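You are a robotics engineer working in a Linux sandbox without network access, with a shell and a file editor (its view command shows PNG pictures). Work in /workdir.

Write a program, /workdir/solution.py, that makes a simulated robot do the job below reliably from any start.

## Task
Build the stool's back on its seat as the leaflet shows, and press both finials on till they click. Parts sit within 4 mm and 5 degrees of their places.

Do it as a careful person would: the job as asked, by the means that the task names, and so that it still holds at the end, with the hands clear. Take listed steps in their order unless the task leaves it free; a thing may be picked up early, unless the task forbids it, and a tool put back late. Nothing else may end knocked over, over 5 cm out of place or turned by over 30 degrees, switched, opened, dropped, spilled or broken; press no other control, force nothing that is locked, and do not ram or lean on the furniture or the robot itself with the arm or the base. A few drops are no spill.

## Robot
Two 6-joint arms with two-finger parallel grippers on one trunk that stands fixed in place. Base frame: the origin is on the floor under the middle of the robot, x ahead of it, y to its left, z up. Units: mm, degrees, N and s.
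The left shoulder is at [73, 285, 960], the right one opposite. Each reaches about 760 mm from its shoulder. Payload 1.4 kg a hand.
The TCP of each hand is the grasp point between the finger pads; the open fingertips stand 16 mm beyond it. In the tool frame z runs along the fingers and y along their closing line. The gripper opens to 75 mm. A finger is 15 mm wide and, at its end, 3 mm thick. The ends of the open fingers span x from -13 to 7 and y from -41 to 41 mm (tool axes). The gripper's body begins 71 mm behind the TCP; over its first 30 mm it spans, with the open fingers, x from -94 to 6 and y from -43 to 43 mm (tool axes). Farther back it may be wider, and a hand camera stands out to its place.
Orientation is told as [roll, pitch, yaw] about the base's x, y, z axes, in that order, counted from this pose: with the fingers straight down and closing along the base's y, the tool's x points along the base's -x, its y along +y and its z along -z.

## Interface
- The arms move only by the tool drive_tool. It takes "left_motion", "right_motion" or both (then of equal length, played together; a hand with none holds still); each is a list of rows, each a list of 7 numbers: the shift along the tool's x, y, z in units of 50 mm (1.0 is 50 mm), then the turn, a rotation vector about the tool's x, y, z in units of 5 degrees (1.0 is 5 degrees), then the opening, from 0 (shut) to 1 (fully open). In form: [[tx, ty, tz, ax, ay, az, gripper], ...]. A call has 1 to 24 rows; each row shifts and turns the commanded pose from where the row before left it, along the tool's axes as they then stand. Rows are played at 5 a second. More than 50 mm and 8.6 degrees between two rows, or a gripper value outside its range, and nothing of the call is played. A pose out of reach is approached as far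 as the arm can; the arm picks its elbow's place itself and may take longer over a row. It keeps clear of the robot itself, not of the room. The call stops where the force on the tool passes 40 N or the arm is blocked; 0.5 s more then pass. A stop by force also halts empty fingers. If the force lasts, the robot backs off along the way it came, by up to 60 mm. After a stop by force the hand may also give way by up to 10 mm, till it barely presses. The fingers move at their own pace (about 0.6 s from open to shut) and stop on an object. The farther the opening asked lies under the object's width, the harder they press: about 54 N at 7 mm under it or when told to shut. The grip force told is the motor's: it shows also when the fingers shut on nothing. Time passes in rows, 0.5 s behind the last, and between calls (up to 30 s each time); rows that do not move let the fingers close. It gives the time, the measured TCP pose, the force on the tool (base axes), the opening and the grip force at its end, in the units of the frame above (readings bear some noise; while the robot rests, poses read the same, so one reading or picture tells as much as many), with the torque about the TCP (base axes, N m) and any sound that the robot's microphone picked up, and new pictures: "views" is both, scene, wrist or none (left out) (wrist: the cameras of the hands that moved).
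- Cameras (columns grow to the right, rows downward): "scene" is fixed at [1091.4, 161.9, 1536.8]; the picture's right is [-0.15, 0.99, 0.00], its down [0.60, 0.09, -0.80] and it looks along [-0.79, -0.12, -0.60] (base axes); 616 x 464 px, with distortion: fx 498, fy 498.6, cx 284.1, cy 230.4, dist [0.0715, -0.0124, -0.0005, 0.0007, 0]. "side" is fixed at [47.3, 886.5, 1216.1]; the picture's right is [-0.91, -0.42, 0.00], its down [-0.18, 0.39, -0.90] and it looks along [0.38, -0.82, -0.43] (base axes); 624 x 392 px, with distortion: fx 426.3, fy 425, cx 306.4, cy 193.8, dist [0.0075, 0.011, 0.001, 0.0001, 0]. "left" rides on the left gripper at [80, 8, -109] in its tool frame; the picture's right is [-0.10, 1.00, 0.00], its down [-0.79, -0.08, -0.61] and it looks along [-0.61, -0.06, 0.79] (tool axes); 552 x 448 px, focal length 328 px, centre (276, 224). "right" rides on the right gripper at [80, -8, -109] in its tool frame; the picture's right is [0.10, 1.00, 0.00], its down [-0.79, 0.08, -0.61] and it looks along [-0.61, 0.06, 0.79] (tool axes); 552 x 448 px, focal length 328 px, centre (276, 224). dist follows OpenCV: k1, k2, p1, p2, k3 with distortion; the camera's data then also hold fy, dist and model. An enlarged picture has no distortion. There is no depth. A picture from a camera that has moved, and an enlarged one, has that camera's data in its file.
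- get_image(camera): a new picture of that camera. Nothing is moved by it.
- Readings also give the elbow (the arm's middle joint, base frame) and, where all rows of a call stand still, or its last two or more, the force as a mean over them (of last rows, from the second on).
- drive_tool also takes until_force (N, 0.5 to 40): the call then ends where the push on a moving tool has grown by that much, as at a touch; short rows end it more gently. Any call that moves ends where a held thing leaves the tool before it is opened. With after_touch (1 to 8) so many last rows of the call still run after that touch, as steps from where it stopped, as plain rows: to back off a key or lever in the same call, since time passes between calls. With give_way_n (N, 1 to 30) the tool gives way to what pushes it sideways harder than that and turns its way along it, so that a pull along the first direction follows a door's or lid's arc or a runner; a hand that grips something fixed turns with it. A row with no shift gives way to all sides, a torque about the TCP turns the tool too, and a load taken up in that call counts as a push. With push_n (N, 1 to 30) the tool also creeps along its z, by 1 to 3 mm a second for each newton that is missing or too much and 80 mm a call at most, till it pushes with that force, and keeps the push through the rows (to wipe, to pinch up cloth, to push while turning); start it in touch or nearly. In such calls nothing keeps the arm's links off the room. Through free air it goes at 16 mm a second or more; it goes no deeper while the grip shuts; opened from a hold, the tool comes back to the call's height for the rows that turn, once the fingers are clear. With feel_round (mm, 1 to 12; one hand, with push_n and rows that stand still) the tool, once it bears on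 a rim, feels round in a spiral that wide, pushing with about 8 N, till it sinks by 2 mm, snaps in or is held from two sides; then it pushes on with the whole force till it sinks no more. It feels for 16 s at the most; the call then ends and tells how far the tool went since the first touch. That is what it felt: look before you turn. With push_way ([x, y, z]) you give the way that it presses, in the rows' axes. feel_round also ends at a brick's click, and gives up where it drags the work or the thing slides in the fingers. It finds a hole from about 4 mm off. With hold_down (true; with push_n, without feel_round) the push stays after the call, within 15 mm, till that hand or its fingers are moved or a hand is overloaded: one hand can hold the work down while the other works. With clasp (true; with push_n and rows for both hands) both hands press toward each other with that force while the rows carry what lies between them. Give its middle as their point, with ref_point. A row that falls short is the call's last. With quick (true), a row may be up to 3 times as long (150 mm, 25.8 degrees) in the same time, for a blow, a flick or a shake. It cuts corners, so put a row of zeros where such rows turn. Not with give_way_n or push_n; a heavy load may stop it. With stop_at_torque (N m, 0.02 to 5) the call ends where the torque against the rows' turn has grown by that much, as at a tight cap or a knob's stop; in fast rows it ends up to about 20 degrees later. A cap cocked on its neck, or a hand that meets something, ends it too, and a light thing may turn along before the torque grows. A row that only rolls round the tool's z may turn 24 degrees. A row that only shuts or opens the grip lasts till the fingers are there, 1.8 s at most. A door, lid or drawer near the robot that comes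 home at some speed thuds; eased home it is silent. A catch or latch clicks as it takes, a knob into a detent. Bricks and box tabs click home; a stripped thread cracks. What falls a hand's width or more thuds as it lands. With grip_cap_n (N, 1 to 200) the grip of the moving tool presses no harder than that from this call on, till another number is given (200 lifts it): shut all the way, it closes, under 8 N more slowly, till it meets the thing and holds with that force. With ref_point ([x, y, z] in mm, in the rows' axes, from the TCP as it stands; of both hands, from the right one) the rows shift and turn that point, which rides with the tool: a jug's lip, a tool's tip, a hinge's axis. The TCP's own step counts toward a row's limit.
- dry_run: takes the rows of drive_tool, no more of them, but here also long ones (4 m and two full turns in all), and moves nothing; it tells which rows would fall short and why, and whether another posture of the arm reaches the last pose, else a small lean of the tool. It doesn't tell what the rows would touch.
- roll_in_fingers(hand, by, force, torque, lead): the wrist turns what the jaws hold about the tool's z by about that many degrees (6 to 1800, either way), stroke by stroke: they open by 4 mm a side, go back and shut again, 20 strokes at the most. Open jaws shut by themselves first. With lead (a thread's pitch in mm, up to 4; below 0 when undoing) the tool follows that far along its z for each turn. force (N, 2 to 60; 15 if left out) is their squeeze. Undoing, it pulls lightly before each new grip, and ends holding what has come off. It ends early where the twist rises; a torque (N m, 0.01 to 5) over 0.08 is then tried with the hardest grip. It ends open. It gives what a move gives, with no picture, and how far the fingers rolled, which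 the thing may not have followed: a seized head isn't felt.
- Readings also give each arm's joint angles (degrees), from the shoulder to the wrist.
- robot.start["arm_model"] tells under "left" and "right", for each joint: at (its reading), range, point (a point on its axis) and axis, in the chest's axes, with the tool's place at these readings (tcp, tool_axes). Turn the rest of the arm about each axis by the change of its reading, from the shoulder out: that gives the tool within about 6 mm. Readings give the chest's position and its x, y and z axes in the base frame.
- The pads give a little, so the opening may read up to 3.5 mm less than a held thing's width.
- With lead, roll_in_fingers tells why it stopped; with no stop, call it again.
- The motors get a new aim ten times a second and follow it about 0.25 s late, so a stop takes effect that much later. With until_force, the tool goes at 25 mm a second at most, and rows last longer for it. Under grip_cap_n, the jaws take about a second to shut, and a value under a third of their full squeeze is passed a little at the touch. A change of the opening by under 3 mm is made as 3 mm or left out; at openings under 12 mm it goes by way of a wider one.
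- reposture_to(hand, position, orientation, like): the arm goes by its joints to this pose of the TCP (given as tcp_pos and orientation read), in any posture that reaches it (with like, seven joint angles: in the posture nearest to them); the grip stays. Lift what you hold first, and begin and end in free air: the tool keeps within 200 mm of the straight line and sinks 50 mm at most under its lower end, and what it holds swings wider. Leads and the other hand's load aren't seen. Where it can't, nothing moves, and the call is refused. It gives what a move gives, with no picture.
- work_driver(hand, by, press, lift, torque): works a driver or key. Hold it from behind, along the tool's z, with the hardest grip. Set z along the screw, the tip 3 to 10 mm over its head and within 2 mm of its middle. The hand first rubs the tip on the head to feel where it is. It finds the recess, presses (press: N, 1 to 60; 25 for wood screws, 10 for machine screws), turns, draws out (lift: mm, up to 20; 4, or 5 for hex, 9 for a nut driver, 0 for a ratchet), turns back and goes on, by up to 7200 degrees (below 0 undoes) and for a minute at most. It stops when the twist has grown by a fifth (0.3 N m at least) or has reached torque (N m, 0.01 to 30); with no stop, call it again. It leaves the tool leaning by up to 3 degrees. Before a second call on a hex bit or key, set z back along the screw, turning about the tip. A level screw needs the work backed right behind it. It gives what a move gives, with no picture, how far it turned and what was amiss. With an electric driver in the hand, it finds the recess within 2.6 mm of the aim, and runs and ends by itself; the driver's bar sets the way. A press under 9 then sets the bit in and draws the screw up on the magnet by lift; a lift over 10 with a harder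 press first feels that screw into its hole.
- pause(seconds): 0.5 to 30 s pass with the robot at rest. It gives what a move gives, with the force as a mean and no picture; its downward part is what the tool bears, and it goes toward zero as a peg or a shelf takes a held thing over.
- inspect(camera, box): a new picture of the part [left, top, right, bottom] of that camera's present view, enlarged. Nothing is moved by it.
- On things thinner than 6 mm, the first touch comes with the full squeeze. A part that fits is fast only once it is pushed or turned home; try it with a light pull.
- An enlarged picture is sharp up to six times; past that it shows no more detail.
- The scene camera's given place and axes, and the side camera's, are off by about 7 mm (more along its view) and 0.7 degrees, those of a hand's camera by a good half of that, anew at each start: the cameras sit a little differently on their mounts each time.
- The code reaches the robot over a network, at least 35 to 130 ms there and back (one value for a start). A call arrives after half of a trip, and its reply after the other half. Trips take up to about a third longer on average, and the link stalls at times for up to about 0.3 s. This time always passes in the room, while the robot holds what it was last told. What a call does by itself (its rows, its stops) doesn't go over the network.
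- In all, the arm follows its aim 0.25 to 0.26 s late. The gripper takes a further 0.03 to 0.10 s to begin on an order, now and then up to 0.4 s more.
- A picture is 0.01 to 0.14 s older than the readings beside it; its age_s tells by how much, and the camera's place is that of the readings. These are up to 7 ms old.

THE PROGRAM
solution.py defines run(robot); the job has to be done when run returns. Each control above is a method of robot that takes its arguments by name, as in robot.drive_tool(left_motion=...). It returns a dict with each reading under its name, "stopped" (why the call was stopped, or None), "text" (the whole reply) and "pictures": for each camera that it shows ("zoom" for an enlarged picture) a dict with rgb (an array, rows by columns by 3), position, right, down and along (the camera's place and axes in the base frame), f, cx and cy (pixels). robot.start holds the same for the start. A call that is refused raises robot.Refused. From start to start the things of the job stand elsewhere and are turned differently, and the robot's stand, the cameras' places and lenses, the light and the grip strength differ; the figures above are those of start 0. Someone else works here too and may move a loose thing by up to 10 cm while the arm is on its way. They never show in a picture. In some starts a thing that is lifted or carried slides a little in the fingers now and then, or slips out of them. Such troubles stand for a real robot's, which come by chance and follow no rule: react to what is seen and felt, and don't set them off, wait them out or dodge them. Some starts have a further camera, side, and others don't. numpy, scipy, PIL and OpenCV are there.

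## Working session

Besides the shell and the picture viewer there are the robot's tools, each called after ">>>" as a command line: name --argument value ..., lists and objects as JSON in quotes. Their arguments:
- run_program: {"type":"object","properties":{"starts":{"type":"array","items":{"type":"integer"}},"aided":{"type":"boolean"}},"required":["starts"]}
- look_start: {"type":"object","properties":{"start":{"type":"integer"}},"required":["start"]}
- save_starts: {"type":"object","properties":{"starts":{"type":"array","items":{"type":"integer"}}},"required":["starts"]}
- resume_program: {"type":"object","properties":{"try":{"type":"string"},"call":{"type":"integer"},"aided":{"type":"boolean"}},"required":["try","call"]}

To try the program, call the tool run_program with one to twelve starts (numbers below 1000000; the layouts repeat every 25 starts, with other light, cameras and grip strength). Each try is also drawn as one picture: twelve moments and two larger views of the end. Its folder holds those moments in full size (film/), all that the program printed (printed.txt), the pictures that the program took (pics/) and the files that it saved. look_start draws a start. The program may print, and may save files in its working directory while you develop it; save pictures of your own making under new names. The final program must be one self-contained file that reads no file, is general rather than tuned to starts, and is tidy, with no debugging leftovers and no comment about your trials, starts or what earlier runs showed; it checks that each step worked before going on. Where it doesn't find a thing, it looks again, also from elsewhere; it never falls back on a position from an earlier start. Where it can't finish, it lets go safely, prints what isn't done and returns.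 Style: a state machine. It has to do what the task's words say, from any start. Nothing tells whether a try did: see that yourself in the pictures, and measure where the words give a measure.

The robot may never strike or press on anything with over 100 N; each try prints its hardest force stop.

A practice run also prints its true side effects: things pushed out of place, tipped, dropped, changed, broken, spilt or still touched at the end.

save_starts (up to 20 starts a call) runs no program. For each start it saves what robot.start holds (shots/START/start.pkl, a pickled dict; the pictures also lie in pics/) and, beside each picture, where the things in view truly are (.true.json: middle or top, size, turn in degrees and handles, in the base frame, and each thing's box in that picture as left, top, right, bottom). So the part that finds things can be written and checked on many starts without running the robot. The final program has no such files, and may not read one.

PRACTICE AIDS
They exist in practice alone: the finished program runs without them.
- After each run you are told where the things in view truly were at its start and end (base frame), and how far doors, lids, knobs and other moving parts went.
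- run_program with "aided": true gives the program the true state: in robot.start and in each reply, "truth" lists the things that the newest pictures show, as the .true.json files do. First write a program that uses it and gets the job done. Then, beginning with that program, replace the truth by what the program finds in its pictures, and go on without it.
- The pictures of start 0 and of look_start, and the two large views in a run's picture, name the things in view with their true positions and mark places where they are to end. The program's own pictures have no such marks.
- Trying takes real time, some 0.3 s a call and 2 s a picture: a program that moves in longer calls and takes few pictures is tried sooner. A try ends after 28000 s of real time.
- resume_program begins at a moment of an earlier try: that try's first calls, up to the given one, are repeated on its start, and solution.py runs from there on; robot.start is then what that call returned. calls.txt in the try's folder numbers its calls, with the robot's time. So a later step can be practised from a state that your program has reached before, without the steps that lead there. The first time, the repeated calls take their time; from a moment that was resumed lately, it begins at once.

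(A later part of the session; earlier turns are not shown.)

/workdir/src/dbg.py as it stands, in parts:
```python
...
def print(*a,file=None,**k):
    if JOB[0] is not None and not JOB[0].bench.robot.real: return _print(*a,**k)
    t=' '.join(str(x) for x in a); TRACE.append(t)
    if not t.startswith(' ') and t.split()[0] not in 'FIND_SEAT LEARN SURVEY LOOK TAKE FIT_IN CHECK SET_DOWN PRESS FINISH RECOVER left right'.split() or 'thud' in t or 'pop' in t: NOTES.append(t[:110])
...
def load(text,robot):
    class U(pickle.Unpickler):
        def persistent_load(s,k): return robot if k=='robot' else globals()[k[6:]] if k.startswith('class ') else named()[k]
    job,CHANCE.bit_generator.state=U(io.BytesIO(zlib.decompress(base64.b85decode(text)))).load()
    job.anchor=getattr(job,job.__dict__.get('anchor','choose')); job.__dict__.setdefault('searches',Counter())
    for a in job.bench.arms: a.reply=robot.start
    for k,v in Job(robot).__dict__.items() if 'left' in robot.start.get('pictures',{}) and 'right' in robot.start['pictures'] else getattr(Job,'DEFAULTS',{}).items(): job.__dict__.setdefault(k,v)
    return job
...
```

View /workdir/runs/024_start112/film.png

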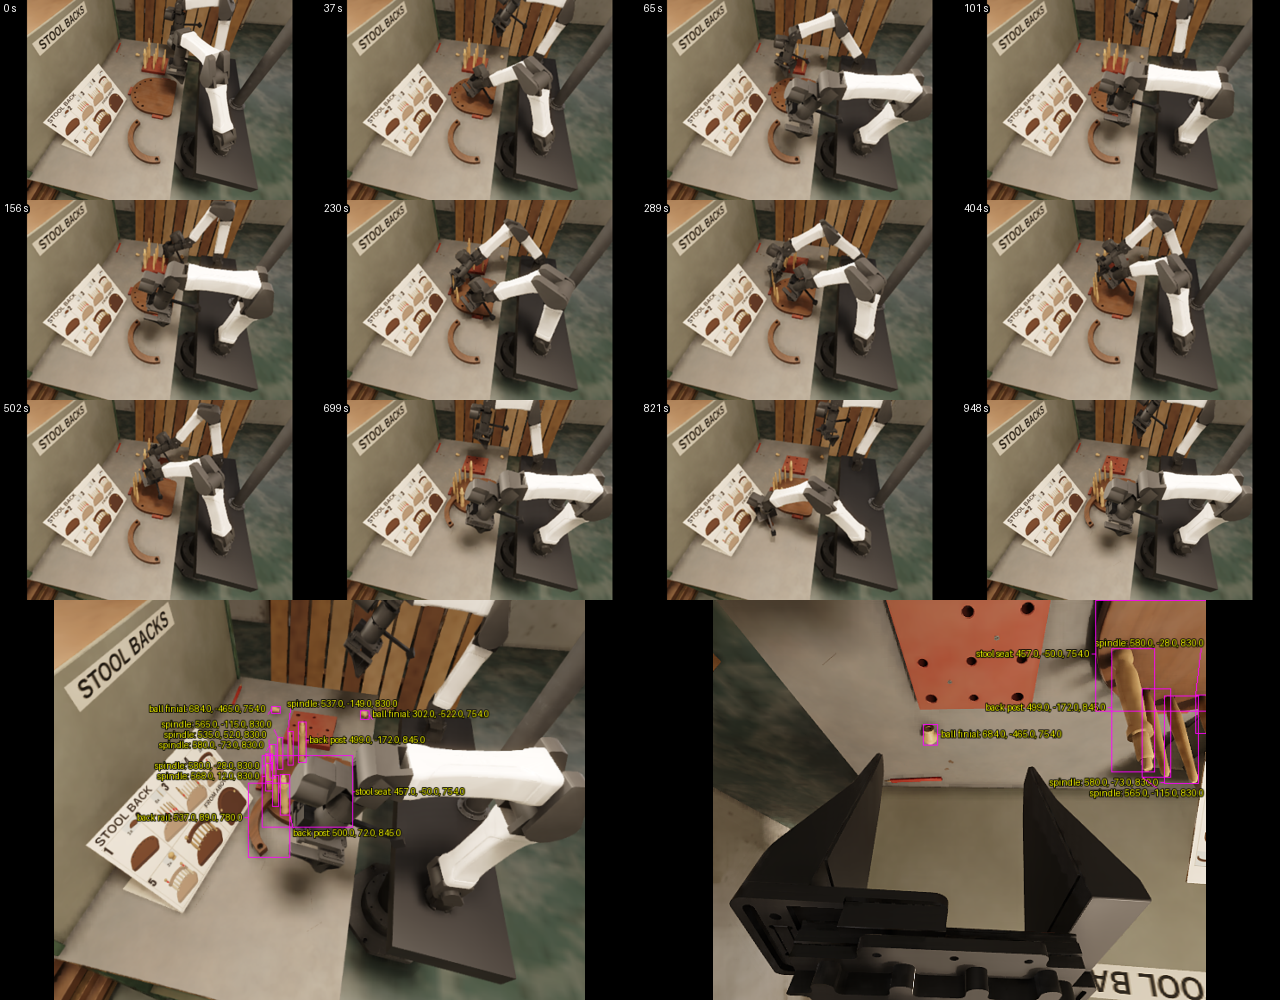

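```bash
cd /workdir && python - <<'E'
import pickle,numpy as np
np.set_printoptions(precision=1,suppress=True,linewidth=200)
for d,ks,h in (('runs/024_start112',range(306,313),'left'),('runs/024_start114',range(376,384),'left')):
    L=pickle.load(open(d+'/log.pkl','rb'))
    for i in ks:
        r=L[i]['reply']
        print(d[5:],i,L[i]['name'],list(L[i]['kw'])[:1],len(L[i]['kw'].get(h+'_motion',[])),r.get('clock'),r.get(h+'_tcp_pos'),r.get(h+'_orientation'),r.get(h+'_width'),r.get('stopped'),r.get('heard'))
E
sed -n '/TAKE #37/,$p' runs/024_start114/trace.txt | cut -c1-170 | head -24
```

```text
024_start112 306 drive_tool ['left_motion'] 14 645.3 [426.7, 394.0, 769.7] [1.3, -44.4, -21.2] 55.9 None None
024_start112 307 drive_tool ['left_motion'] 3 646.8 [427.2, 394.5, 769.6] [1.6, -44.3, -21.3] 30.7 None None
024_start112 308 drive_tool ['left_motion'] 13 650.0 [418.7, 392.4, 806.0] [0.5, -42.7, -20.2] 29.4 None None
024_start112 309 drive_tool ['right_motion'] 0 653.1 [418.8, 392.5, 806.4] [0.6, -42.7, -20.2] 29.4 None None
024_start112 310 pause ['seconds'] 0 654.6 [419.2, 392.6, 806.6] [0.6, -42.7, -20.2] 29.4 None None
024_start112 311 drive_tool ['left_motion'] 16 659.6 [565.4, 16.6, 1006.8] [2.9, -45.5, -61.8] 0.0 stopped in row 16 (left hand): the held thing left the tool; the commanded pose is now the measured one thud
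024_start112 312 pause ['seconds'] 0 661.2 [565.4, 16.7, 1006.8] [2.9, -45.5, -61.8] 0.0 None None
024_start114 376 pause ['seconds'] 0 857.0 [350.0, -129.4, 810.8] [15.7, -41.5, -83.4] 56.2 None None
024_start114 377 get_image ['camera'] 0 None None None None None None
024_start114 378 drive_tool ['left_motion'] 9 859.7 [362.6, -146.8, 773.7] [15.1, -40.4, -83.3] 56.2 None None
024_start114 379 drive_tool ['left_motion'] 14 863.1 [369.3, -154.1, 767.3] [15.6, -40.8, -83.9] 56.2 None None
024_start114 380 drive_tool ['left_motion'] 3 864.5 [369.5, -154.1, 767.4] [15.4, -40.6, -83.7] 28.1 None None
024_start114 381 drive_tool ['left_motion'] 13 867.7 [367.9, -150.6, 805.5] [14.7, -39.6, -83.3] 28.1 None None
024_start114 382 drive_tool ['left_motion'] 20 872.1 [340.6, 74.7, 846.4] [1.7, 25.0, -128.0] 0.0 stopped in row 16 (left hand): the held thing left the tool; the commanded pose is now the measured one None
024_start114 383 pause ['seconds'] 0 873.7 [340.7, 74.3, 846.9] [1.7, 25.1, -128.3] 0.0 None None
TAKE #372 t=841 left finial no. 11 at [ -86.5 -208.1  -12.8] cost 36 tilt 41 head -71 -> (array([-112.,   35.,   22.]), 0)
   fit finial #377 l [ -70.5 -227.4  -17. ] moved [ 4.1 -1.2 -0. ] lean 79.0@123 yaw 123.3 q 0.90
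   approach left 1 miss [0.5 1.  2.7] bias [ 0.1 -0.  -0.1  0.   0.   0.1]
SET_DOWN #381 t=868 
STOPPED 382 stopped in row 16 (left hand): the held thing left the tool; the commanded pose is now the measured one
the left arm was stopped: stopped in row 16 (left hand): the held thing left the tool; the commanded pose is now the measured one
RECOVER #382 t=872 
SEARCH #385 t=878 
LOOK #388 t=884 
   fit finial #391 l [-94.2 -22.    0.3] moved [-0.   0.1  0.3] lean 0.0@0 yaw 0.0 q 0.85
TAKE #391 t=890 right finial no. 12 at [-94.2 -22.   22.3] cost 6 tilt 25 head 45 -> right finial
   fit finial #396 r [-91.9 -17.9   0.9] moved [2.3 4.1 0.7] lean 0.0@0 yaw 0.0 q 0.82
   approach right 2 miss [-0.1 -0.1 -3.7] bias [ 0.4 -0.5 -0.3  0.7  1.1 -0.3]
FIT_IN #401 t=916 
   fit group #407 r [-0.3 -2.5 -1. ] moved [-0.3 -2.5 -1. ] lean 0.1@-82 yaw 0.1 q 0.79
   fit group #407 r [ 0.3 -0.3  0.1] moved [ 0.3 -0.3  0.1] lean 0.0@0 yaw 0.0 q 0.78
   fit group #407 l [ 0.9 -0.4  1.8] moved [ 1.2 -0.3  1.4] lean 0.2@-13 yaw 0.1 q 0.76
   fit group #407 l [ 1.2 -0.6  0.2] moved [ 1.2 -0.6  0.2] lean 0.0@0 yaw 0.0 q 0.72
   fit finial #407 rl [  48.9 -122.2  195. ] moved [-2.   3.4  1.8] lean 0.6@-7 yaw 29.7 q 0.74
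   approach right 3 miss [ 0.5 -1.1 -1.7] bias [ 0.9 -0.9 -0.4  0.6  1.2 -0.1]
   fit group #412 r [ 1.   0.6 -1.6] moved [ 0.8  0.8 -1.3] lean 0.2@-143 yaw 0.2 q 0.78
   fit group #412 r [1.3 0.7 0.2] moved [1.3 0.7 0.2] lean 0.0@0 yaw 0.0 q 0.81
   fit group #412 l [ 1.  -0.5  1.4] moved [ 1.1 -0.2  1.2] lean 0.2@-37 yaw 0.2 q 0.74
   fit group #412 l [ 2.  -0.7  0.3] moved [ 2.  -0.7  0.3] lean 0.0@0 yaw 0.0 q 0.84
```

```bash
cd /workdir && sed -n '/TAKE.*finial/,$p' runs/024_start108/trace.txt | grep -v 'SEARCH\|fit group\|   lean' | cut -c1-170 | head -60
```

```text
TAKE #398 t=857 right finial no. 10 at [ -68.  -270.5  -12.2] cost 54 tilt 44 head 4 -> (array([-112., -105.,   15.]), 79)
   fit finial #401 r [ -70.8 -249.6  -16.5] moved [-3.5 -0.6 -0.1] lean 79.0@-91 yaw -91.8 q 0.79
   approach right 2 miss [ 0.1 -0.6  1.2] bias [ 0.4 -0.1 -0.2 -0.5  0.2  0.2]
SET_DOWN #406 t=888 
   release: off [ 1.2 -0.4  1.8] lean 79.3@-60 yaw -51.8 F [-3.9 -1.1  8.6] w 36.3
LOOK #413 t=904 
   fit finial #418 r [ -97.9 -109.6   10.1] moved [ 0.2  0.1 -0.3] lean 79.0@133 yaw 133.9 q 0.65
TAKE #418 t=912 left finial no. 10 at [-112.8  -94.    14.3] cost 27 tilt 59 head -46 -> (array([-112.,  105.,   22.]), 0)
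   fit finial #423 l [ -96.6 -113.6   14.7] moved [ 1.3 -4.1  4.6] lean 79.0@133 yaw 133.9 q 0.87
   approach left 1 miss [-0.8 -0.7 -0.3] bias [ 0.  -0.   0.  -0.   0.2 -0. ]
SET_DOWN #427 t=944 
   release: off [-4.3 -3.7  1.4] lean 1.0@27 yaw 67.1 F [-3.5  2.   4. ] w 28.2
LOOK #435 t=963 
   fit finial #438 l [-116.2  102.9    0.6] moved [ 0.  -0.   0.1] lean 0.0@0 yaw 0.0 q 0.84
TAKE #438 t=969 right finial no. 10 at [-116.2  102.9   22.6] cost 7 tilt 25 head 45 -> right finial
   fit finial #443 r [-110.6  112.6    1.5] moved [5.6 9.7 0.9] lean 0.0@0 yaw 0.0 q 0.59
   approach right 2 miss [-1.8 -1.7 -0.4] bias [ 0.1  0.3 -0.6 -0.   0.2 -0.1]
FIT_IN #448 t=994 
   fit finial #454 rl [  48.2 -121.   205. ] moved [-9.9 -1.6  5.6] lean 25.1@-163 yaw 15.2 q 0.54
   fit finial #454 rl [  38.1 -122.7  202.9] moved [0.4 2.8 2.2] lean 32.6@17 yaw 15.0 q 0.51
the right arm cannot reach the place
RECOVER #454 t=1004 
FIT_IN #456 t=1009 
the finial cannot be put there as it is held
RECOVER #456 t=1009 
SET_DOWN #458 t=1012 
   release: off [-1.5 -4.7  3.1] lean 0.8@73 yaw 127.2 F [-1.9 -0.3  5.7] w 27.3
LOOK #467 t=1035 
   fit finial #470 r [ -90.3 -117.9    9.4] moved [ 0.3 -0.1 -0.4] lean 79.0@170 yaw 170.9 q 0.82
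TAKE #470 t=1042 right finial no. 10 at [-111.6 -114.5   13.6] cost 26 tilt 54 head -9 -> (array([-112., -105.,   22.]), 0)
   fit finial #473 r [ -85.7 -116.    10.4] moved [4.6 1.8 1. ] lean 79.0@170 yaw 170.9 q 0.90
   approach right 2 miss [-1.  -0.6 -1.7] bias [-0.1 -0.2 -0.3  0.2  0.  -0.1]
SET_DOWN #478 t=1070 
   release: off [ 0.4 -1.4 -1.8] lean 0.2@-141 yaw 97.2 F [-0.5 -1.1  1.9] w 28.0
LOOK #483 t=1084 
   fit finial #486 r [-99.4 -99.6  -0.1] moved [ 0.1  0.2 -0.2] lean 0.0@0 yaw 0.0 q 0.74
TAKE #486 t=1090 right finial no. 10 at [-98.6 -99.5  20.7] cost 6 tilt 25 head 22 -> right finial
   fit finial #489 r [ -99.3 -102.3   -4.7] moved [-0.7 -2.8 -3.5] lean 0.0@0 yaw 0.0 q 0.83
   approach right 2 miss [ 0.1 -1.3  0.3] bias [ 0.1 -0.  -0.3 -0.   0.1 -0.3]
FIT_IN #494 t=1110 
   fit finial #500 rl [  59.3 -122.   200.5] moved [ 5.5 -0.1 -1.4] lean 21.4@-164 yaw 15.0 q 0.52
   fit finial #500 rl [  71.6 -119.2  216.5] moved [ 4.8 -0.5 -1. ] lean 77.0@-165 yaw 17.4 q 0.77
the right arm cannot reach the place
RECOVER #500 t=1120 
FIT_IN #502 t=1124 
   fit finial #510 rl [  56.5 -132.3  208. ] moved [ 6.4 -2.6  8.3] lean 14.9@129 yaw 127.0 q 0.80
   approach right 3 miss [-0.6 -1.  -0.8] bias [ 0.2  0.1 -0.8  0.4  0.6  0.2]
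   fit finial #515 rl [  50.8 -123.6  181.2] moved [1.8 2.  1.9] lean 5.4@125 yaw 127.5 q 0.70
   approach right 2 miss [-0.2 -0.6 -0.3] bias [ 0.3  0.2 -1.2  0.6  0.6  0.1]
   fit finial #519 rl [  49.5 -124.9  180.6] moved [-0.4  1.2  0.7] lean 8.1@122 yaw 127.5 q 0.73
the right arm cannot reach the place
RECOVER #519 t=1164 
SET_DOWN #522 t=1170 
   release: off [-1.7 -2.1 -5.2] lean 78.3@-79 yaw 52.8 F [-1.   0.6  1.5] w 37.6
LOOK #529 t=1190 
   fit finial #532 r [-145.4  -91.8    9.3] moved [-1.1  1.3  0. ] lean 79.0@7 yaw 7.8 q 0.56
TAKE #532 t=1196 right finial no. 10 at [-133.6  -88.9   15. ] cost 26 tilt 44 head -15 -> (array([-112., -105.,   22.]), 0)
   fit finial #535 r [-105.1  -93.1   12. ] moved [7.7 1.4 1.2] lean 79.0@164 yaw 164.8 q 0.78
   approach right 2 miss [-1.1 -1.4 -0.6] bias [ 0.  -0.  -0.2 -0.4  0.1  0.1]
SET_DOWN #540 t=1225 
```

```bash
cd /workdir && grep -A3 SURVEY runs/024_start20/trace.txt | tail -1 | cut -c130-; sed -n '/CHECK #3[23]/,$p' runs/024_start20/trace.txt | grep -v 'fit group\|   lean' | cut -c1-170 | head -48
```

```text
CHECK #328 t=731 
   release: off [-1.7  0.2  1.5] lean 0.5@24 yaw 0.5 F [1.2 0.4 2.2] w 30.2
   fit rail #332 lr [ -1.    0.8 130.1] moved [-1.2  0.6  0.9] lean 0.6@150 yaw -0.2 q 0.68
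LOOK #332 t=737 
   fit finial #335 r [ 269.  -348.8  -15.5] moved [-0.1  0.  -0. ] lean 79.0@-56 yaw -56.8 q 0.94
TAKE #335 t=745 right finial no. 10 at [ 280.8 -366.9  -11.3] cost 113 tilt 55 head 29 -> (array([-112.,   35.,   15.]), 79)
   fit finial #338 r [ 268.  -349.2  -18.9] moved [-1.  -0.4 -3.4] lean 79.0@-56 yaw -56.8 q 0.92
   approach right 2 miss [-5.6  0.1 -5.2] bias [ 0.1  1.2 -1.2  1.1  0.1 -0.1]
the finial was not gripped
RECOVER #342 t=770 
LOOK #345 t=776 
   fit finial #348 r [ 338.  -339.5   -6.8] moved [17.5  3.1  3. ] lean 79.0@-160 yaw -160.1 q 0.93
no way was found to move a finial
RECOVER #348 t=779 
LOOK #349 t=790 
   fit finial #352 r [-102.1 -454.3  -15.4] moved [-0.2  0.1  0.2] lean 79.0@45 yaw 45.6 q 0.87
TAKE #352 t=796 right finial no. 11 at [ -87.  -438.9  -11.2] cost 24 tilt -18 head 45 -> (array([-112.,  -35.,   22.]), 0)
   fit finial #355 r [-103.  -453.1  -15.8] moved [-0.8  1.3 -0.4] lean 79.0@45 yaw 45.6 q 0.89
   approach right 2 miss [-1.6  0.4 -0.9] bias [-0.1  0.2 -0.6  0.2  0.3 -0.1]
SET_DOWN #360 t=828 
   release: off [3.7 6.1 3.9] lean 2.4@-119 yaw 52.2 F [-1.  -2.8  4.5] w 27.8
LOOK #367 t=846 
   fit finial #372 l [-106.   -29.5    1.1] moved [-0.2 -0.1  0.1] lean 0.0@0 yaw 0.0 q 0.82
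TAKE #372 t=858 left finial no. 11 at [-106.   -29.5   23.1] cost 5 tilt 20 head -37 -> left finial
   fit finial #375 l [-106.7  -30.3    2. ] moved [-0.6 -0.8  0.9] lean 0.0@0 yaw 0.0 q 0.84
   approach left 2 miss [-0.2 -0.3  0.2] bias [-0.1 -0.3 -0.3  0.3 -0.2 -0.1]
FIT_IN #380 t=877 
   fit finial #386 lr [ 47.3 118.9 198.9] moved [-0.4 -2.2 -0.9] lean 1.7@153 yaw -7.4 q 0.89
   approach left 3 miss [-0.6  0.1  1.5] bias [-0.2 -0.  -0.4  0.3 -0.  -0. ]
   fit finial #391 lr [ 48.  124.6 181.1] moved [ 0.5  1.7 -0.4] lean 0.8@3 yaw -7.4 q 0.90
   approach left 3 miss [0.5 0.2 1.7] bias [ 0.   0.2 -0.9  0.6 -0.   0.1]
   fit finial #396 lr [ 48.8 123.1 181.8] moved [-0.   0.1  0.1] lean 0.1@100 yaw -7.4 q 0.90
   sink: tcp off [ 1.4 -0.2  1.2] turn [-0.1  0.1  0. ] F [ 5.8 -0.9  6.7] w 27.8
PRESS #397 t=918 
  SOUND 399 heard snap
   release: off [-0.2 -0.6  0.4] lean 0.5@30 yaw -7.5 F [-0.1  0.5  0.6] w 27.8
LOOK #402 t=930 
   fit finial #405 r [ 339.6 -338.8   -5.1] moved [ 0.1 -0.3 -0.2] lean 79.0@171 yaw 171.4 q 0.95
no way was found to move a finial
RECOVER #405 t=936 
LOOK #406 t=944 
   fit finial #409 r [ 319.6 -355.6   -4.9] moved [ 0.1  0.1 -0.3] lean 79.0@72 yaw 72.5 q 0.92
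no way was found to move a finial
RECOVER #409 t=948 
LOOK #410 t=956 
   fit finial #413 r [ 338.3 -319.3   -5.9] moved [-0.5  0.9 -0.4] lean 79.0@-123 yaw -123.1 q 0.91
no way was found to move a finial
RECOVER #413 t=960 
```

```bash
cd /workdir && wc -l src/*.py && cat src/a_arm.py
```

```text
   546 src/a_arm.py
   223 src/b_see.py
   330 src/c_parts.py
   161 src/d_bench.py
   126 src/dbg.py
   144 src/e_plan.py
   408 src/f_job.py
  1938 total
"""Builds the stool's back: six spindles, two posts, the rail and two finials.

Places are in the seat's frame (mm, degrees): the origin is the middle of the arc of holes, on the
seat's top, and x points to the arc's crown. The holes also serve as the pattern on which each arm
learns how far its readings are off. Parts are found by fitting their outlines to the pictures of
the two hand cameras.
"""

from collections import Counter
from contextlib import suppress
from functools import lru_cache
from itertools import product

import cv2
import numpy as np
from scipy.spatial.distance import cdist
from scipy.spatial.transform import Rotation


class Trouble(Exception):
    """A step did not work; the state machine decides what follows."""


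# ---------------------------------------------------------------------------------------- geometry

UP = np.array([0.0, 0.0, 1.0])
CHANCE = np.random.default_rng(1)


def norm(vectors):
    return np.linalg.norm(vectors, axis=-1)


def unit(vectors):
    return vectors / (norm(vectors)[..., None] + 1e-12)


def heading(degrees):
    angle = np.radians(degrees)
    return np.stack([np.cos(angle), np.sin(angle), 0 * angle], -1)


def bearing(vectors):
    return np.degrees(np.arctan2(vectors[..., 1], vectors[..., 0]))


def wrap(degrees):
    return (degrees + 180) % 360 - 180


def frame(origin=(0, 0, 0), turn=(0, 0, 0), axes=None):
    """4 x 4 poses from origins and either rotation vectors or axes (columns)."""
    if axes is None:
        turn = np.asarray(turn, float)
        axes = Rotation.from_rotvec(np.radians(turn.reshape(-1, 3))).as_matrix().reshape(turn.shape + (3,))
    origin = np.asarray(origin, float)
    pose = np.zeros(np.broadcast_shapes(origin.shape[:-1], axes.shape[:-2]) + (4, 4))
    pose[..., :3, :3], pose[..., :3, 3], pose[..., 3, 3] = axes, origin, 1
    return pose


def place(pose):
    return pose[..., :3, 3]


def turn_of(pose):
    return Rotation.from_matrix(pose[..., :3, :3]).as_rotvec(degrees=True)


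def inverse(pose):
    return np.linalg.inv(pose)


def apply(pose, points):
    return points @ np.swapaxes(pose[..., :3, :3], -1, -2) + place(pose)[..., None, :]


def at(pose, point):
    return pose[..., :3, :3] @ np.asarray(point, float) + place(pose)


def lean(pose):
    return np.degrees(np.arccos(np.clip(pose[..., 2, 2], -1, 1)))


def spun(yaw):
    return frame(turn=np.multiply.outer(yaw, UP))


def hand_pose(point, yaw, tilt):
    """The fingers point down, raised by tilt toward the heading yaw."""
    return frame(point) @ spun(yaw) @ frame(turn=np.multiply.outer(180 - np.asarray(tilt), [0, 1, 0]))


def moved_balls(pose, balls):
    """Balls are rows of x, y, z and radius."""
    centres = apply(pose, balls[:, :3])
    return np.concatenate([centres, np.broadcast_to(balls[:, 3:], centres.shape[:-1] + (1,))], -1)


# -------------------------------------------------------------------------------------------- arms

JOINT_LOW = np.array([-148.0, -88, 17, -88, 2, -118])
JOINT_HIGH = np.array([173.0, 118, 175, 88, 178, 118])
FRICTION = np.array([0.22, 1.25, 0.65, 0.75, 0.55, 0.55])  # how far a sliding joint trails its aim
LEAST_SLIDE = np.array([0.55, 0.8, 0.8, 0.8, 0.9, 0.9])   # a way that surely takes up a joint's play
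STIFFNESS = np.array([24.0, 24, 24, 3, 3, 3])              # N mm for a degree, a degree
FULL_OPENING = 75.0
BACK_OFF = 50.0                                            # how far from a grasp the hand takes its last look
TABLE = -28.0
FINGERTIP = np.array([6.0, 0.0, 15.5])                    # the corner that the hand's camera sees
SHOULDERS = {"left": np.array([60.0, 300, 960]), "right": np.array([60.0, -300, 960])}
PLINTH = np.array([[-200.0, -500, 812], [168, 500, 915]])  # the slab that both arms stand on
FIRST_LOOK = np.array([430.0, 50, 770])                   # the middle of the bench, in the base frame

# An arm's errors: joint zeros, its place, the camera's shift and turn, sag and play of the joints.
ZERO, SHIFT, LENS_SHIFT, LENS_TURN, SAG, PLAY = (slice(*ends) for ends in
                                                 [(0, 6), (6, 9), (9, 12), (12, 15), (15, 18), (18, 24)])
ERROR_SPREAD = np.r_[[2.0] * 6, [18.0] * 3, [4.0] * 3, [0.45] * 3, 0.6, 0.6, 0.3, [0.08] * 6]
VIEW_SPREAD = np.r_[[0.08] * 6, [0.4] * 3, np.zeros(15)]  # what changes from picture to picture
USUAL_PLAY = -np.array([0.1, 0.05, 0.0, 0.05, 0.1, 0.1])

FINGER_SHAPE = np.array([  # x, z and thickness, in the tool's frame
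    [3, 13, 4], [-3, 13, 4], [-9, 7, 4], [3, 2, 5], [-15, -3, 5], [2, -12, 7], [-10, -15, 7], [-24, -17, 7],
    [0, -28, 12], [-18, -32, 12], [-35, -32, 11], [-2, -45, 17], [-25, -50, 17], [-50, -50, 15],
    [-4, -61, 21], [-30, -62, 21], [-55, -62, 21], [-78, -63, 18]], float)
PALM_BALLS = np.array([[x, y, -87, 18] for x in (-78, -44, -10) for y in (-30, 0, 30)]
                      + [[-44, 0, -125, 32], [-44, 0, -160, 36]], float)
HAND = 2 * len(FINGER_SHAPE) + len(PALM_BALLS)  # the number of its balls without the camera
LINK_RADII = np.array([45.0, 45, 45, 42, 42, 42, 45, 36, 38])


def hand_balls(opening, lens=(80, 0, -109)):
    """The hand and its camera as balls in the tool's frame; the two fingers come first, row by row."""
    x, z, thickness = np.repeat(FINGER_SHAPE, 2, 0).T
    y = (opening + thickness) / 2 * np.tile([1, -1], len(FINGER_SHAPE))
    camera = np.add(lens, [3, 0, -4])
    stalk = [np.r_[camera + share * (np.array([-14, 0, -140]) - camera), 7] for share in (0.3, 0.55)]
    return np.vstack([np.c_[x, y, z, thickness / 2], PALM_BALLS, np.r_[camera, 17], *stalk])


def chain(side, joints):
    """The tool's pose and points along the arm, measured from the arm's foot."""
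    q = np.moveaxis(np.radians(joints), -1, 0)[..., None]
    out = heading(joints[..., 0] * side)
    across = np.cross(UP, out)

    def pitched(angle):
        return np.sin(angle) * out + np.cos(angle) * UP

    shoulder, forearm = 20 * out, pitched(q[1] + q[2])
    elbow = shoulder + 264 * pitched(q[1])
    wrist = elbow + 245 * forearm + 60 * pitched(q[1] + q[2] - np.pi / 2)
    pitch = q[1] + q[2] + q[3]
    under = pitched(pitch + np.pi / 2)
    z = np.sin(q[4]) * pitched(pitch) + side * np.cos(q[4]) * across
    x = np.cos(q[5]) * under + side * np.sin(q[5]) * np.cross(z, under)
    knuckle = wrist + 74 * pitched(pitch)
    links = [(shoulder + 2 * elbow) / 3, elbow, *(wrist - way * forearm for way in (190, 142, 95, 47, 0)),
             knuckle - 45 * under, knuckle - 72 * under]
    return frame(knuckle + 166.3 * z + 44 * x, axes=np.stack([x, np.cross(z, x), z], -1)), links


def unchain(side, pose):
    """Joint angles for poses measured from the arm's foot; NaN where they are out of reach."""
    x, z = pose[..., :3, 0], pose[..., :3, 2]
    knuckle = place(pose) - 166.3 * z - 44 * x
    out = heading(bearing(knuckle))
    pitch = np.arctan2((z * out).sum(-1), z[..., 2]) % (2 * np.pi)
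    reach = (knuckle * out).sum(-1) - 20 - 74 * np.sin(pitch)
    rise = knuckle[..., 2] - 74 * np.cos(pitch)
    forearm = np.hypot(245, 60)
    with np.errstate(invalid="ignore"):
        bend = np.arccos((reach ** 2 + rise ** 2 - 264 ** 2 - forearm ** 2) / (2 * 264 * forearm))
    lift = np.arctan2(reach, rise) - np.arctan2(forearm * np.sin(bend), 264 + forearm * np.cos(bend))
    elbow = bend + np.arctan2(60, 245)
    under = np.cos(pitch)[..., None] * out - np.sin(pitch)[..., None] * UP
    swivel = np.arccos(np.clip(side * (z * np.cross(UP, out)).sum(-1), -1, 1))
    roll = np.arctan2((x * np.cross(z, under)).sum(-1), (x * under).sum(-1))
    swing = np.radians(bearing(out))
    return np.degrees(np.stack([swing * side, lift, elbow, pitch - lift - elbow, swivel, roll * side], -1))


def room(joints):
    """Degrees left to the nearest joint limit; negative where the pose is out of reach."""
    return np.nan_to_num(np.minimum(joints - JOINT_LOW, JOINT_HIGH - joints).min(-1), nan=-99)


def weight_on(joints):
    """The share of their greatest load that the three pitching joints bear."""
    levers = np.sin(np.radians(np.cumsum(joints[..., 1:4], -1)))
    return levers @ np.array([[0.46, 0, 0], [0.4, 0.75, 0], [0.14, 0.25, 1]])


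def read_pose(reply, name):
    axes = Rotation.from_euler("xyz", reply[name + "_orientation"], degrees=True).as_matrix()
    return frame(reply[name + "_tcp_pos"], axes=axes * [-1, 1, -1])


def picture_pose(picture):
    axes = np.array([picture["right"], picture["down"], picture["along"]]).T
    return frame(picture["position"], axes=Rotation.from_matrix(axes).as_matrix())


class Arm:
    """One arm: what it reads, how far that is off, and its motions, which are planned in joint angles."""

    def __init__(self, robot, name):
        self.robot, self.name = robot, name
        self.side = 1 if name == "right" else -1
        self.mount = inverse(read_pose(robot.start, name)) @ picture_pose(robot.start["pictures"][name])
        self.expected = np.zeros(len(ERROR_SPREAD))
        self.expected[SHIFT], self.expected[PLAY] = SHOULDERS[name] - FIRST_LOOK, USUAL_PLAY
        self.spread = ERROR_SPREAD.copy()
        self.error, self.doubt = self.expected.copy(), np.diag(self.spread ** 2)
        self.sightings, self.white, self.learnt = [], np.ones(3), False
        self.play, self.bias = np.zeros(6), np.zeros(6)
        self.load, self.ahead = np.zeros((0, 4)), np.zeros((0, 6))  # balls in the hand; postures soon to be taken
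        self.joints, self.heard, self.touching = None, "", False
        self.shunned = []                                           # poses at which a grasp has failed
        self.read(robot.start)
        self.aim, self.opening = self.joints, min(self.width, FULL_OPENING)

    def read(self, reply):
        joints = self.joints_at(read_pose(reply, self.name))
        if np.isnan(joints).any():
            joints = np.delete(np.array(reply[self.name + "_joint angles"], float), 2)
        if self.joints is not None:
            self.play = np.clip(self.play + (joints - self.joints) / 0.15, -1, 1)
        self.joints, self.width, self.reply = joints, reply[self.name + "_width"], reply
        self.heard += str(reply.get("heard") or "")

    def joints_at(self, reading):
        return unchain(self.side, frame(-SHOULDERS[self.name]) @ reading)

    def true_joints(self, joints, play, error):
        sag = np.insert(weight_on(joints) * error[..., SAG], [0, 3, 3], 0, -1)
        return joints + error[..., ZERO] + sag + play * error[..., PLAY]

    def pose_at(self, joints, play=0, error=None):
        """The tool's true pose at these readings."""
        error = self.error if error is None else error
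        return frame(error[..., SHIFT]) @ chain(self.side, self.true_joints(joints, play, error))[0]

    def lens(self, error=None):
        """The camera's true pose on the tool."""
        error = self.error if error is None else error
        return frame(turn=error[..., LENS_TURN]) @ frame(error[..., LENS_SHIFT]) @ self.mount

    @property
    def pose(self):
        return self.pose_at(self.joints, self.play)

    @property
    def foot(self):
        return self.error[SHIFT]

    @property
    def gape(self):
        return max(self.opening, self.width)

    @property
    def empty(self):
        return self.width < 5

    def solve(self, pose):
        """The readings at which the tool truly has this pose."""
        true = unchain(self.side, frame(-self.foot) @ pose)
        first = true - self.error[ZERO]
        return first + true - self.true_joints(first, 0, self.error)

    def line(self, start, end, step=8.0):
        """Joint angles along a straight way between two poses."""
        turn = turn_of(end @ inverse(start))
        count = int(max(norm(place(end) - place(start)) / step, norm(turn) / 3)) + 2
        shares = np.linspace(0, 1, count)[:, None]
        axes = frame(turn=shares * turn)[:, :3, :3] @ start[:3, :3]
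        return self.solve(frame(place(start) + shares * (place(end) - place(start)), axes=axes))

    def balls(self, joints, opening=None, laden=True):
        """The hand (fingers first), what it holds and the arm, as balls."""
        hand = hand_balls(self.gape if opening is None else opening, place(self.lens()))
        hand = np.vstack([hand, self.load]) if laden else hand
        pose, links = chain(self.side, self.true_joints(joints, 0, self.error))
        links = np.insert(np.stack(links, -2), 3, LINK_RADII, -1)
        return np.concatenate([moved_balls(pose, hand), links], -2) + np.r_[self.foot, 0]

    def screen(self):
        """The hand as balls that cover all it hides from a camera."""
        balls = self.balls(self.joints, laden=False)
        balls[:2 * len(FINGER_SHAPE), 3] += 4
        return balls

    def play_rows(self, aims, **options):
        """Sends joint aims, one a row, as the tool's own steps."""
        aims = np.clip(aims, JOINT_LOW + 0.5, JOINT_HIGH - 0.5)
        for first in range(0, len(aims), 24):
            way = np.vstack([self.aim, aims[first:first + 24]])
            if not self.drive(way, **options):
                return
            was_touching, self.touching = self.touching, "leant on" in self.reply["text"]
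            if self.touching and not was_touching:
                self.drive(way[::-1])
                raise Trouble(f"the {self.name} arm has touched something")

    def drive(self, way, **options):
        """One call, from the present aim through further ones; False if it falls short."""
        poses = chain(self.side, way)[0]
        steps = inverse(poses[:-1]) @ poses[1:]
        rows = np.c_[place(steps) / 50, turn_of(steps) / 5, np.full(len(steps), self.opening / FULL_OPENING)]
        self.read(self.robot.drive_tool(**{self.name + "_motion": rows.tolist()}, **options))
        self.aim = way[-1]
        if self.reply["stopped"]:
            self.aim = self.joints
            raise Trouble(f"the {self.name} arm was stopped: {self.reply['stopped']}")
        if "out of reach" in self.reply["text"]:
            self.stand()
            return False
        return True

    def stand(self):
        """Makes the measured pose the commanded one; after a row has fallen short, the latter is not known."""
        position, orientation, joints = (self.reply[f"{self.name}_{key}"] for key in ("tcp_pos", "orientation", "joint angles"))
        self.aim = self.joints
        self.read(self.robot.reposture_to(hand=self.name, position=position, orientation=orientation, like=joints))

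    def paced(self, waypoints, speed):
        """Rows that pass the waypoints at up to speed (mm a row), easing in and out."""
        dense = np.vstack([np.linspace(a, b, 12) for a, b in zip(waypoints[:-1], waypoints[1:])])
        poses = chain(self.side, dense)[0]
        steps = inverse(poses[:-1]) @ poses[1:]
        way = np.r_[0, np.cumsum(np.maximum(norm(place(steps)), 5.5 * norm(turn_of(steps))) + 1e-6)]
        count = int(way[-1] / speed) + 3
        paces = np.minimum(1, np.minimum(np.arange(count) + 1, count - np.arange(count)) / 3)
        marks = np.cumsum(paces) / paces.sum() * way[-1]
        return np.stack([np.interp(marks, way, column) for column in dense.T], -1)

    def drag(self, way):
        return self.bias + FRICTION * np.clip(way / 0.4, -1, 1)

    def sweep(self, waypoints, speed=38):
        """A quick move through free air."""
        ways, self.bias = np.diff(np.vstack([self.joints, waypoints]), axis=0), 0.5 * self.bias
        rows = self.paced(np.vstack([self.aim, waypoints + self.bias + 0.6 * (self.drag(ways) - self.bias)]), speed)
        self.play_rows(rows)
        self.read(self.robot.pause(seconds=1.0))
        if abs(self.joints - waypoints[-1]).max() > 6:
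            self.stand()
            raise Trouble(f"the {self.name} arm has not arrived")

    def glide(self, path, speed=10, **options):
        """A slow move that keeps close to its path, because the joints' friction is allowed for."""
        if room(path).min() < 1:
            raise Trouble(f"the {self.name} arm cannot reach along the way")
        rows = self.paced(path, speed)
        ahead = np.vstack([rows[1:], rows[-1:]]) - np.vstack([path[:1], rows[:-1]])
        aims = rows + self.drag(ahead * len(rows) * 0.5)
        self.play_rows(np.vstack([self.paced(np.array([self.aim, aims[0]]), 30), aims[1:], aims[-1], aims[-1]]), **options)

    def glide_to(self, pose, speed=10, **options):
        self.glide(self.line(self.pose_at(self.joints), pose), speed, **options)

    def approach(self, pose, back, tolerance, points=((0, 0, 0),), tries=3):
        """Comes to a pose from the offset back with all joints sliding; again till the tool's points are in line."""
        goal, start, points = self.solve(pose), self.solve(frame(back) @ pose), np.array(points, float)
        if min(room(goal), room(start)) < 1:
            raise Trouble(f"the {self.name} arm cannot reach the place")
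        way = np.where(goal - start > -0.3, 1, -1) * np.maximum(abs(goal - start), LEAST_SLIDE)
        for _ in range(tries):
            run_up = goal - way + self.drag(-way)
            slide = np.linspace(goal - way, goal, 7) + self.drag(way)
            self.play_rows(np.vstack([self.paced(np.array([self.aim, run_up]), 20), run_up, slide, slide[[-1, -1]]]))
            self.bias = np.clip(self.bias + 0.5 * np.clip(goal - self.joints, -1.2, 1.2), -1.5, 1.5)
            misses = apply(self.pose_at(self.joints), points) - apply(pose, points)
            if norm(misses - 0.7 * np.outer(misses @ unit(back), unit(back))).max() < tolerance:
                break

    def shift(self, way, speed=10):
        self.glide_to(frame(way) @ self.pose_at(self.joints), speed)

    def leave(self, ways, speed):
        """Moves straight by the first of these ways that is within reach."""
        pose = self.pose_at(self.joints)
        paths = [self.line(pose, frame(way) @ pose) for way in ways]
        self.glide(next((path for path in paths if room(path).min() >= 1), paths[0]), speed)

    def rise(self, height):
        self.leave([height * UP, 0.6 * height * UP, 0.3 * height * UP], 7)

    def back_off(self):
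        self.leave([-BACK_OFF * self.pose[:3, 2], -0.6 * BACK_OFF * self.pose[:3, 2], BACK_OFF * UP], 12)

    def bend(self, joints, force):
        """How far the joints' aims must lie beyond these angles for the hand to push straight down with force."""
        heights = place(self.pose_at(joints + np.vstack([np.zeros(6), 0.1 * np.eye(6)])))[:, 2]
        return -force * (heights[1:] - heights[0]) / 0.1 / STIFFNESS

    def sink(self, pose, force, **options):
        """Lowers the hand to a pose against a drag that grows to force; unforeseen, that would bend it off its line."""
        path = self.line(self.pose_at(self.joints), pose, 3)
        self.glide(path + np.outer(np.linspace(-0.35, 1, len(path)).clip(0), self.bend(path[-1], force)), 5, **options)

    def lean_on(self, rest, force):
        """Pushes down with force on what the hand touches at the joint angles rest."""
        bend = self.bend(rest, force)
        self.play_rows(self.paced(np.array([self.aim, rest + bend + self.drag(bend)]), 6))

    def grip(self, opening):
        self.opening = opening
        self.play_rows(np.tile(self.aim, (3, 1)), grip_cap_n=200)


# ------------------------------------------------------------------------------------ free space

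def box(low, high, rounding=0.0):
    """An upright box between two corners, with rounded upright edges."""
    return np.array(low, np.float32), np.array(high, np.float32), rounding


def box_distance(points, boxes, reach=80.0):
    x, y, z = np.ascontiguousarray(points.reshape(-1, 3).T, np.float32)
    least = np.full(len(x), reach, np.float32)
    for low, high, rounding in boxes:
        near = np.flatnonzero((z < high[2] + reach) & (x > low[0] - reach) & (x < high[0] + reach)
                              & (y > low[1] - reach) & (y < high[1] + reach))
        along, across, rise = (np.maximum(low[k] - way[near], way[near] - high[k]) for k, way in enumerate((x, y, z)))
        least[near] = np.minimum(least[near], outside(outside(along + rounding, across + rounding) - rounding, rise))
    return least.reshape(points.shape[:-1])


def outside(a, b):
    """The distance from a corner, given the distances from its two faces."""
    return np.sqrt(np.maximum(a, 0) ** 2 + np.maximum(b, 0) ** 2) + np.minimum(np.maximum(a, b), 0)


def ball_distance(points, groups, reach=80.0):
    flat = points.reshape(-1, 3)
    x, y, z = np.ascontiguousarray(flat.T, np.float32)
    least = np.full(len(flat), reach)
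    for balls in groups:
        low, high = (balls[:, :3] - balls[:, 3:]).min(0) - reach, (balls[:, :3] + balls[:, 3:]).max(0) + reach
        near = np.flatnonzero((x > low[0]) & (x < high[0]) & (y > low[1]) & (y < high[1]) & (z > low[2]) & (z < high[2]))
        for some in np.array_split(near, len(near) // 30000 + 1):
            least[some] = np.minimum(least[some], (cdist(flat[some], balls[:, :3]) - balls[:, 3]).min(1))
    return least.reshape(points.shape[:-1])


class Space:
    """What stands in the arms' way, and ways round it."""

    MARGIN = 28.0

    def __init__(self, arms):
        self.arms, self.boxes, self.things = arms, {}, {}

    def supposing(self, things):
        """The same space with other things in it."""
        space = Space(self.arms)
        space.boxes, space.things = self.boxes, things
        return space

    def ground(self, points):
        """The height of the top on which something would lie at each point."""
        heights = np.full(points.shape[:-1], -np.inf)
        for low, high, rounding in self.boxes.values():
            if high[2] <= 0:
                over = box_distance(points * [1, 1, 0] + high * UP, [(low, high, rounding)]) <= 0
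                heights = np.where(over, np.maximum(heights, high[2]), heights)
        return heights

    def in_sight(self, eye, points, screens, ignore=()):
        """Whether nothing lies between the eye and each point; screens are further groups of balls."""
        ways = eye[..., None, :] - points
        marks = np.minimum(np.r_[2, 6, np.arange(11, 130, 5), np.arange(130, 400, 12)], norm(ways)[..., None] - 30)
        samples = points[..., None, :] + marks[..., None] * unit(ways)[..., None, :]
        boxes = [each for name, each in self.boxes.items() if not name.startswith("unseen")]
        things = [balls * [1, 1, 1, 0.8] for name, balls in self.things.items() if name not in ignore]
        return ((box_distance(samples, boxes, 1.0).min(-1) > -1)
                & (ball_distance(samples[..., 2:, :], screens + things, 1.0).min(-1) > 0))

    def gap(self, balls, ignore=()):
        """For each set of balls that lies on a top, its distance from what stands beside it."""
        things = [thing for name, thing in self.things.items() if name not in ignore]
        boxes = [each for name, each in self.boxes.items() if name not in ("table", "unseen left", "unseen right")]
        to_boxes = box_distance(balls[..., :3], boxes)
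        to_boxes[self.ground(balls[..., :3]) > TABLE] = np.inf
        return (np.minimum(to_boxes, ball_distance(balls[..., :3], things)) - balls[..., 3]).min(-1)

    def clearance(self, arm, joints, opening=None, ignore=(), laden=True):
        """For each set of joint angles, the gap between the arm and what is nearest."""
        balls = arm.balls(joints, opening, laden)
        plinth = box(*(arm.foot - SHOULDERS[arm.name] + PLINTH))
        column = box(arm.foot - [62, 62, 70], arm.foot + [62, 62, 70], 62)
        boxes = [plinth, column] + [each for name, each in self.boxes.items() if name not in ignore]
        groups = [other.balls(posture) + [0, 0, 0, 20] for other in self.arms
                  if other is not arm and other.name not in ignore for posture in (other.joints, *other.ahead)]
        groups += [thing for name, thing in self.things.items() if name not in ignore]
        to_boxes = box_distance(balls[..., :3], boxes) - balls[..., 3]
        to_boxes[..., :10] *= 3  # the fingertips may come close to a top
        as_read = apply(frame(arm.foot) @ chain(arm.side, joints)[0] @ inverse(arm.pose_at(joints)), balls[..., :HAND, :3])
        as_read = box_distance(as_read, [plinth]) - balls[..., :HAND, 3] - 12  # the robot's own guard goes by its readings
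        to_boxes[..., :HAND] = np.minimum(to_boxes[..., :HAND], as_read)
        return np.minimum(to_boxes, ball_distance(balls[..., :3], groups) - balls[..., 3]).min(-1)

    def route(self, arm, goal):
        """Waypoints to the goal: straight if that is clear, else the shortest clear detour."""
        ends = np.array([arm.joints, goal])
        poses, end_gaps = arm.pose_at(ends), self.clearance(arm, ends)

        def lack(vias):
            """The share of the wanted gap that is missing, row by row."""
            joints = arm.paced(np.vstack([ends[0], *vias, goal]), 22)
            from_ends = norm(place(arm.pose_at(joints))[:, None] - place(poses))
            need = np.minimum((end_gaps - 3 + 0.15 * from_ends).min(1), self.MARGIN)
            return ((need - self.clearance(arm, joints)) / np.maximum(need, 9)).clip(0)

        def length(vias):
            return (norm(np.diff(np.vstack([ends[0], *vias, goal]), axis=0) * [8, 8, 6, 3, 3, 1.5])).sum()

        detours = [np.zeros((0, 6))]
        for scale in (20, 40, 70, 100, 140, 180, 230):
            for _ in range(20):
                shifts = scale * (CHANCE.normal(size=(2, 3)) * 0.35 + UP * CHANCE.uniform(0, 1.4, (2, 1)))
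                shifts += unit(arm.foot - place(poses)) * scale * CHANCE.uniform(-0.3, 1.2, (2, 1))
                vias = arm.solve(frame(shifts) @ poses)
                vias = vias[(room(vias) > 4) & (CHANCE.random(2) < 0.85)]
                detours += [vias] if len(vias) else []

        def trials():
            """Ever longer detours, then small changes to the best one."""
            yield from sorted(detours, key=length)
            for _ in range(300):
                way, leg = np.vstack([ends[0], best, goal]), CHANCE.integers(len(best) + 1)
                vias = np.insert(best, leg, way[leg:leg + 2].mean(0), 0) if len(best) < 4 else best.copy()
                vias[min(leg, len(vias) - 1)] += CHANCE.normal(size=6) * CHANCE.uniform(1, 14)
                if least.max() > 0.2 and room(vias).min() > 4:
                    yield vias

        best, least = None, np.array([np.inf])
        for vias in trials():
            best, least = min((best, least), (vias, lack(vias)), key=lambda pair: norm(pair[1]))
            if not least.any():
                break
        if least.max() > 0.4:
            raise Trouble(f"the {arm.name} arm finds no clear way")
        return np.vstack([best, goal])
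```

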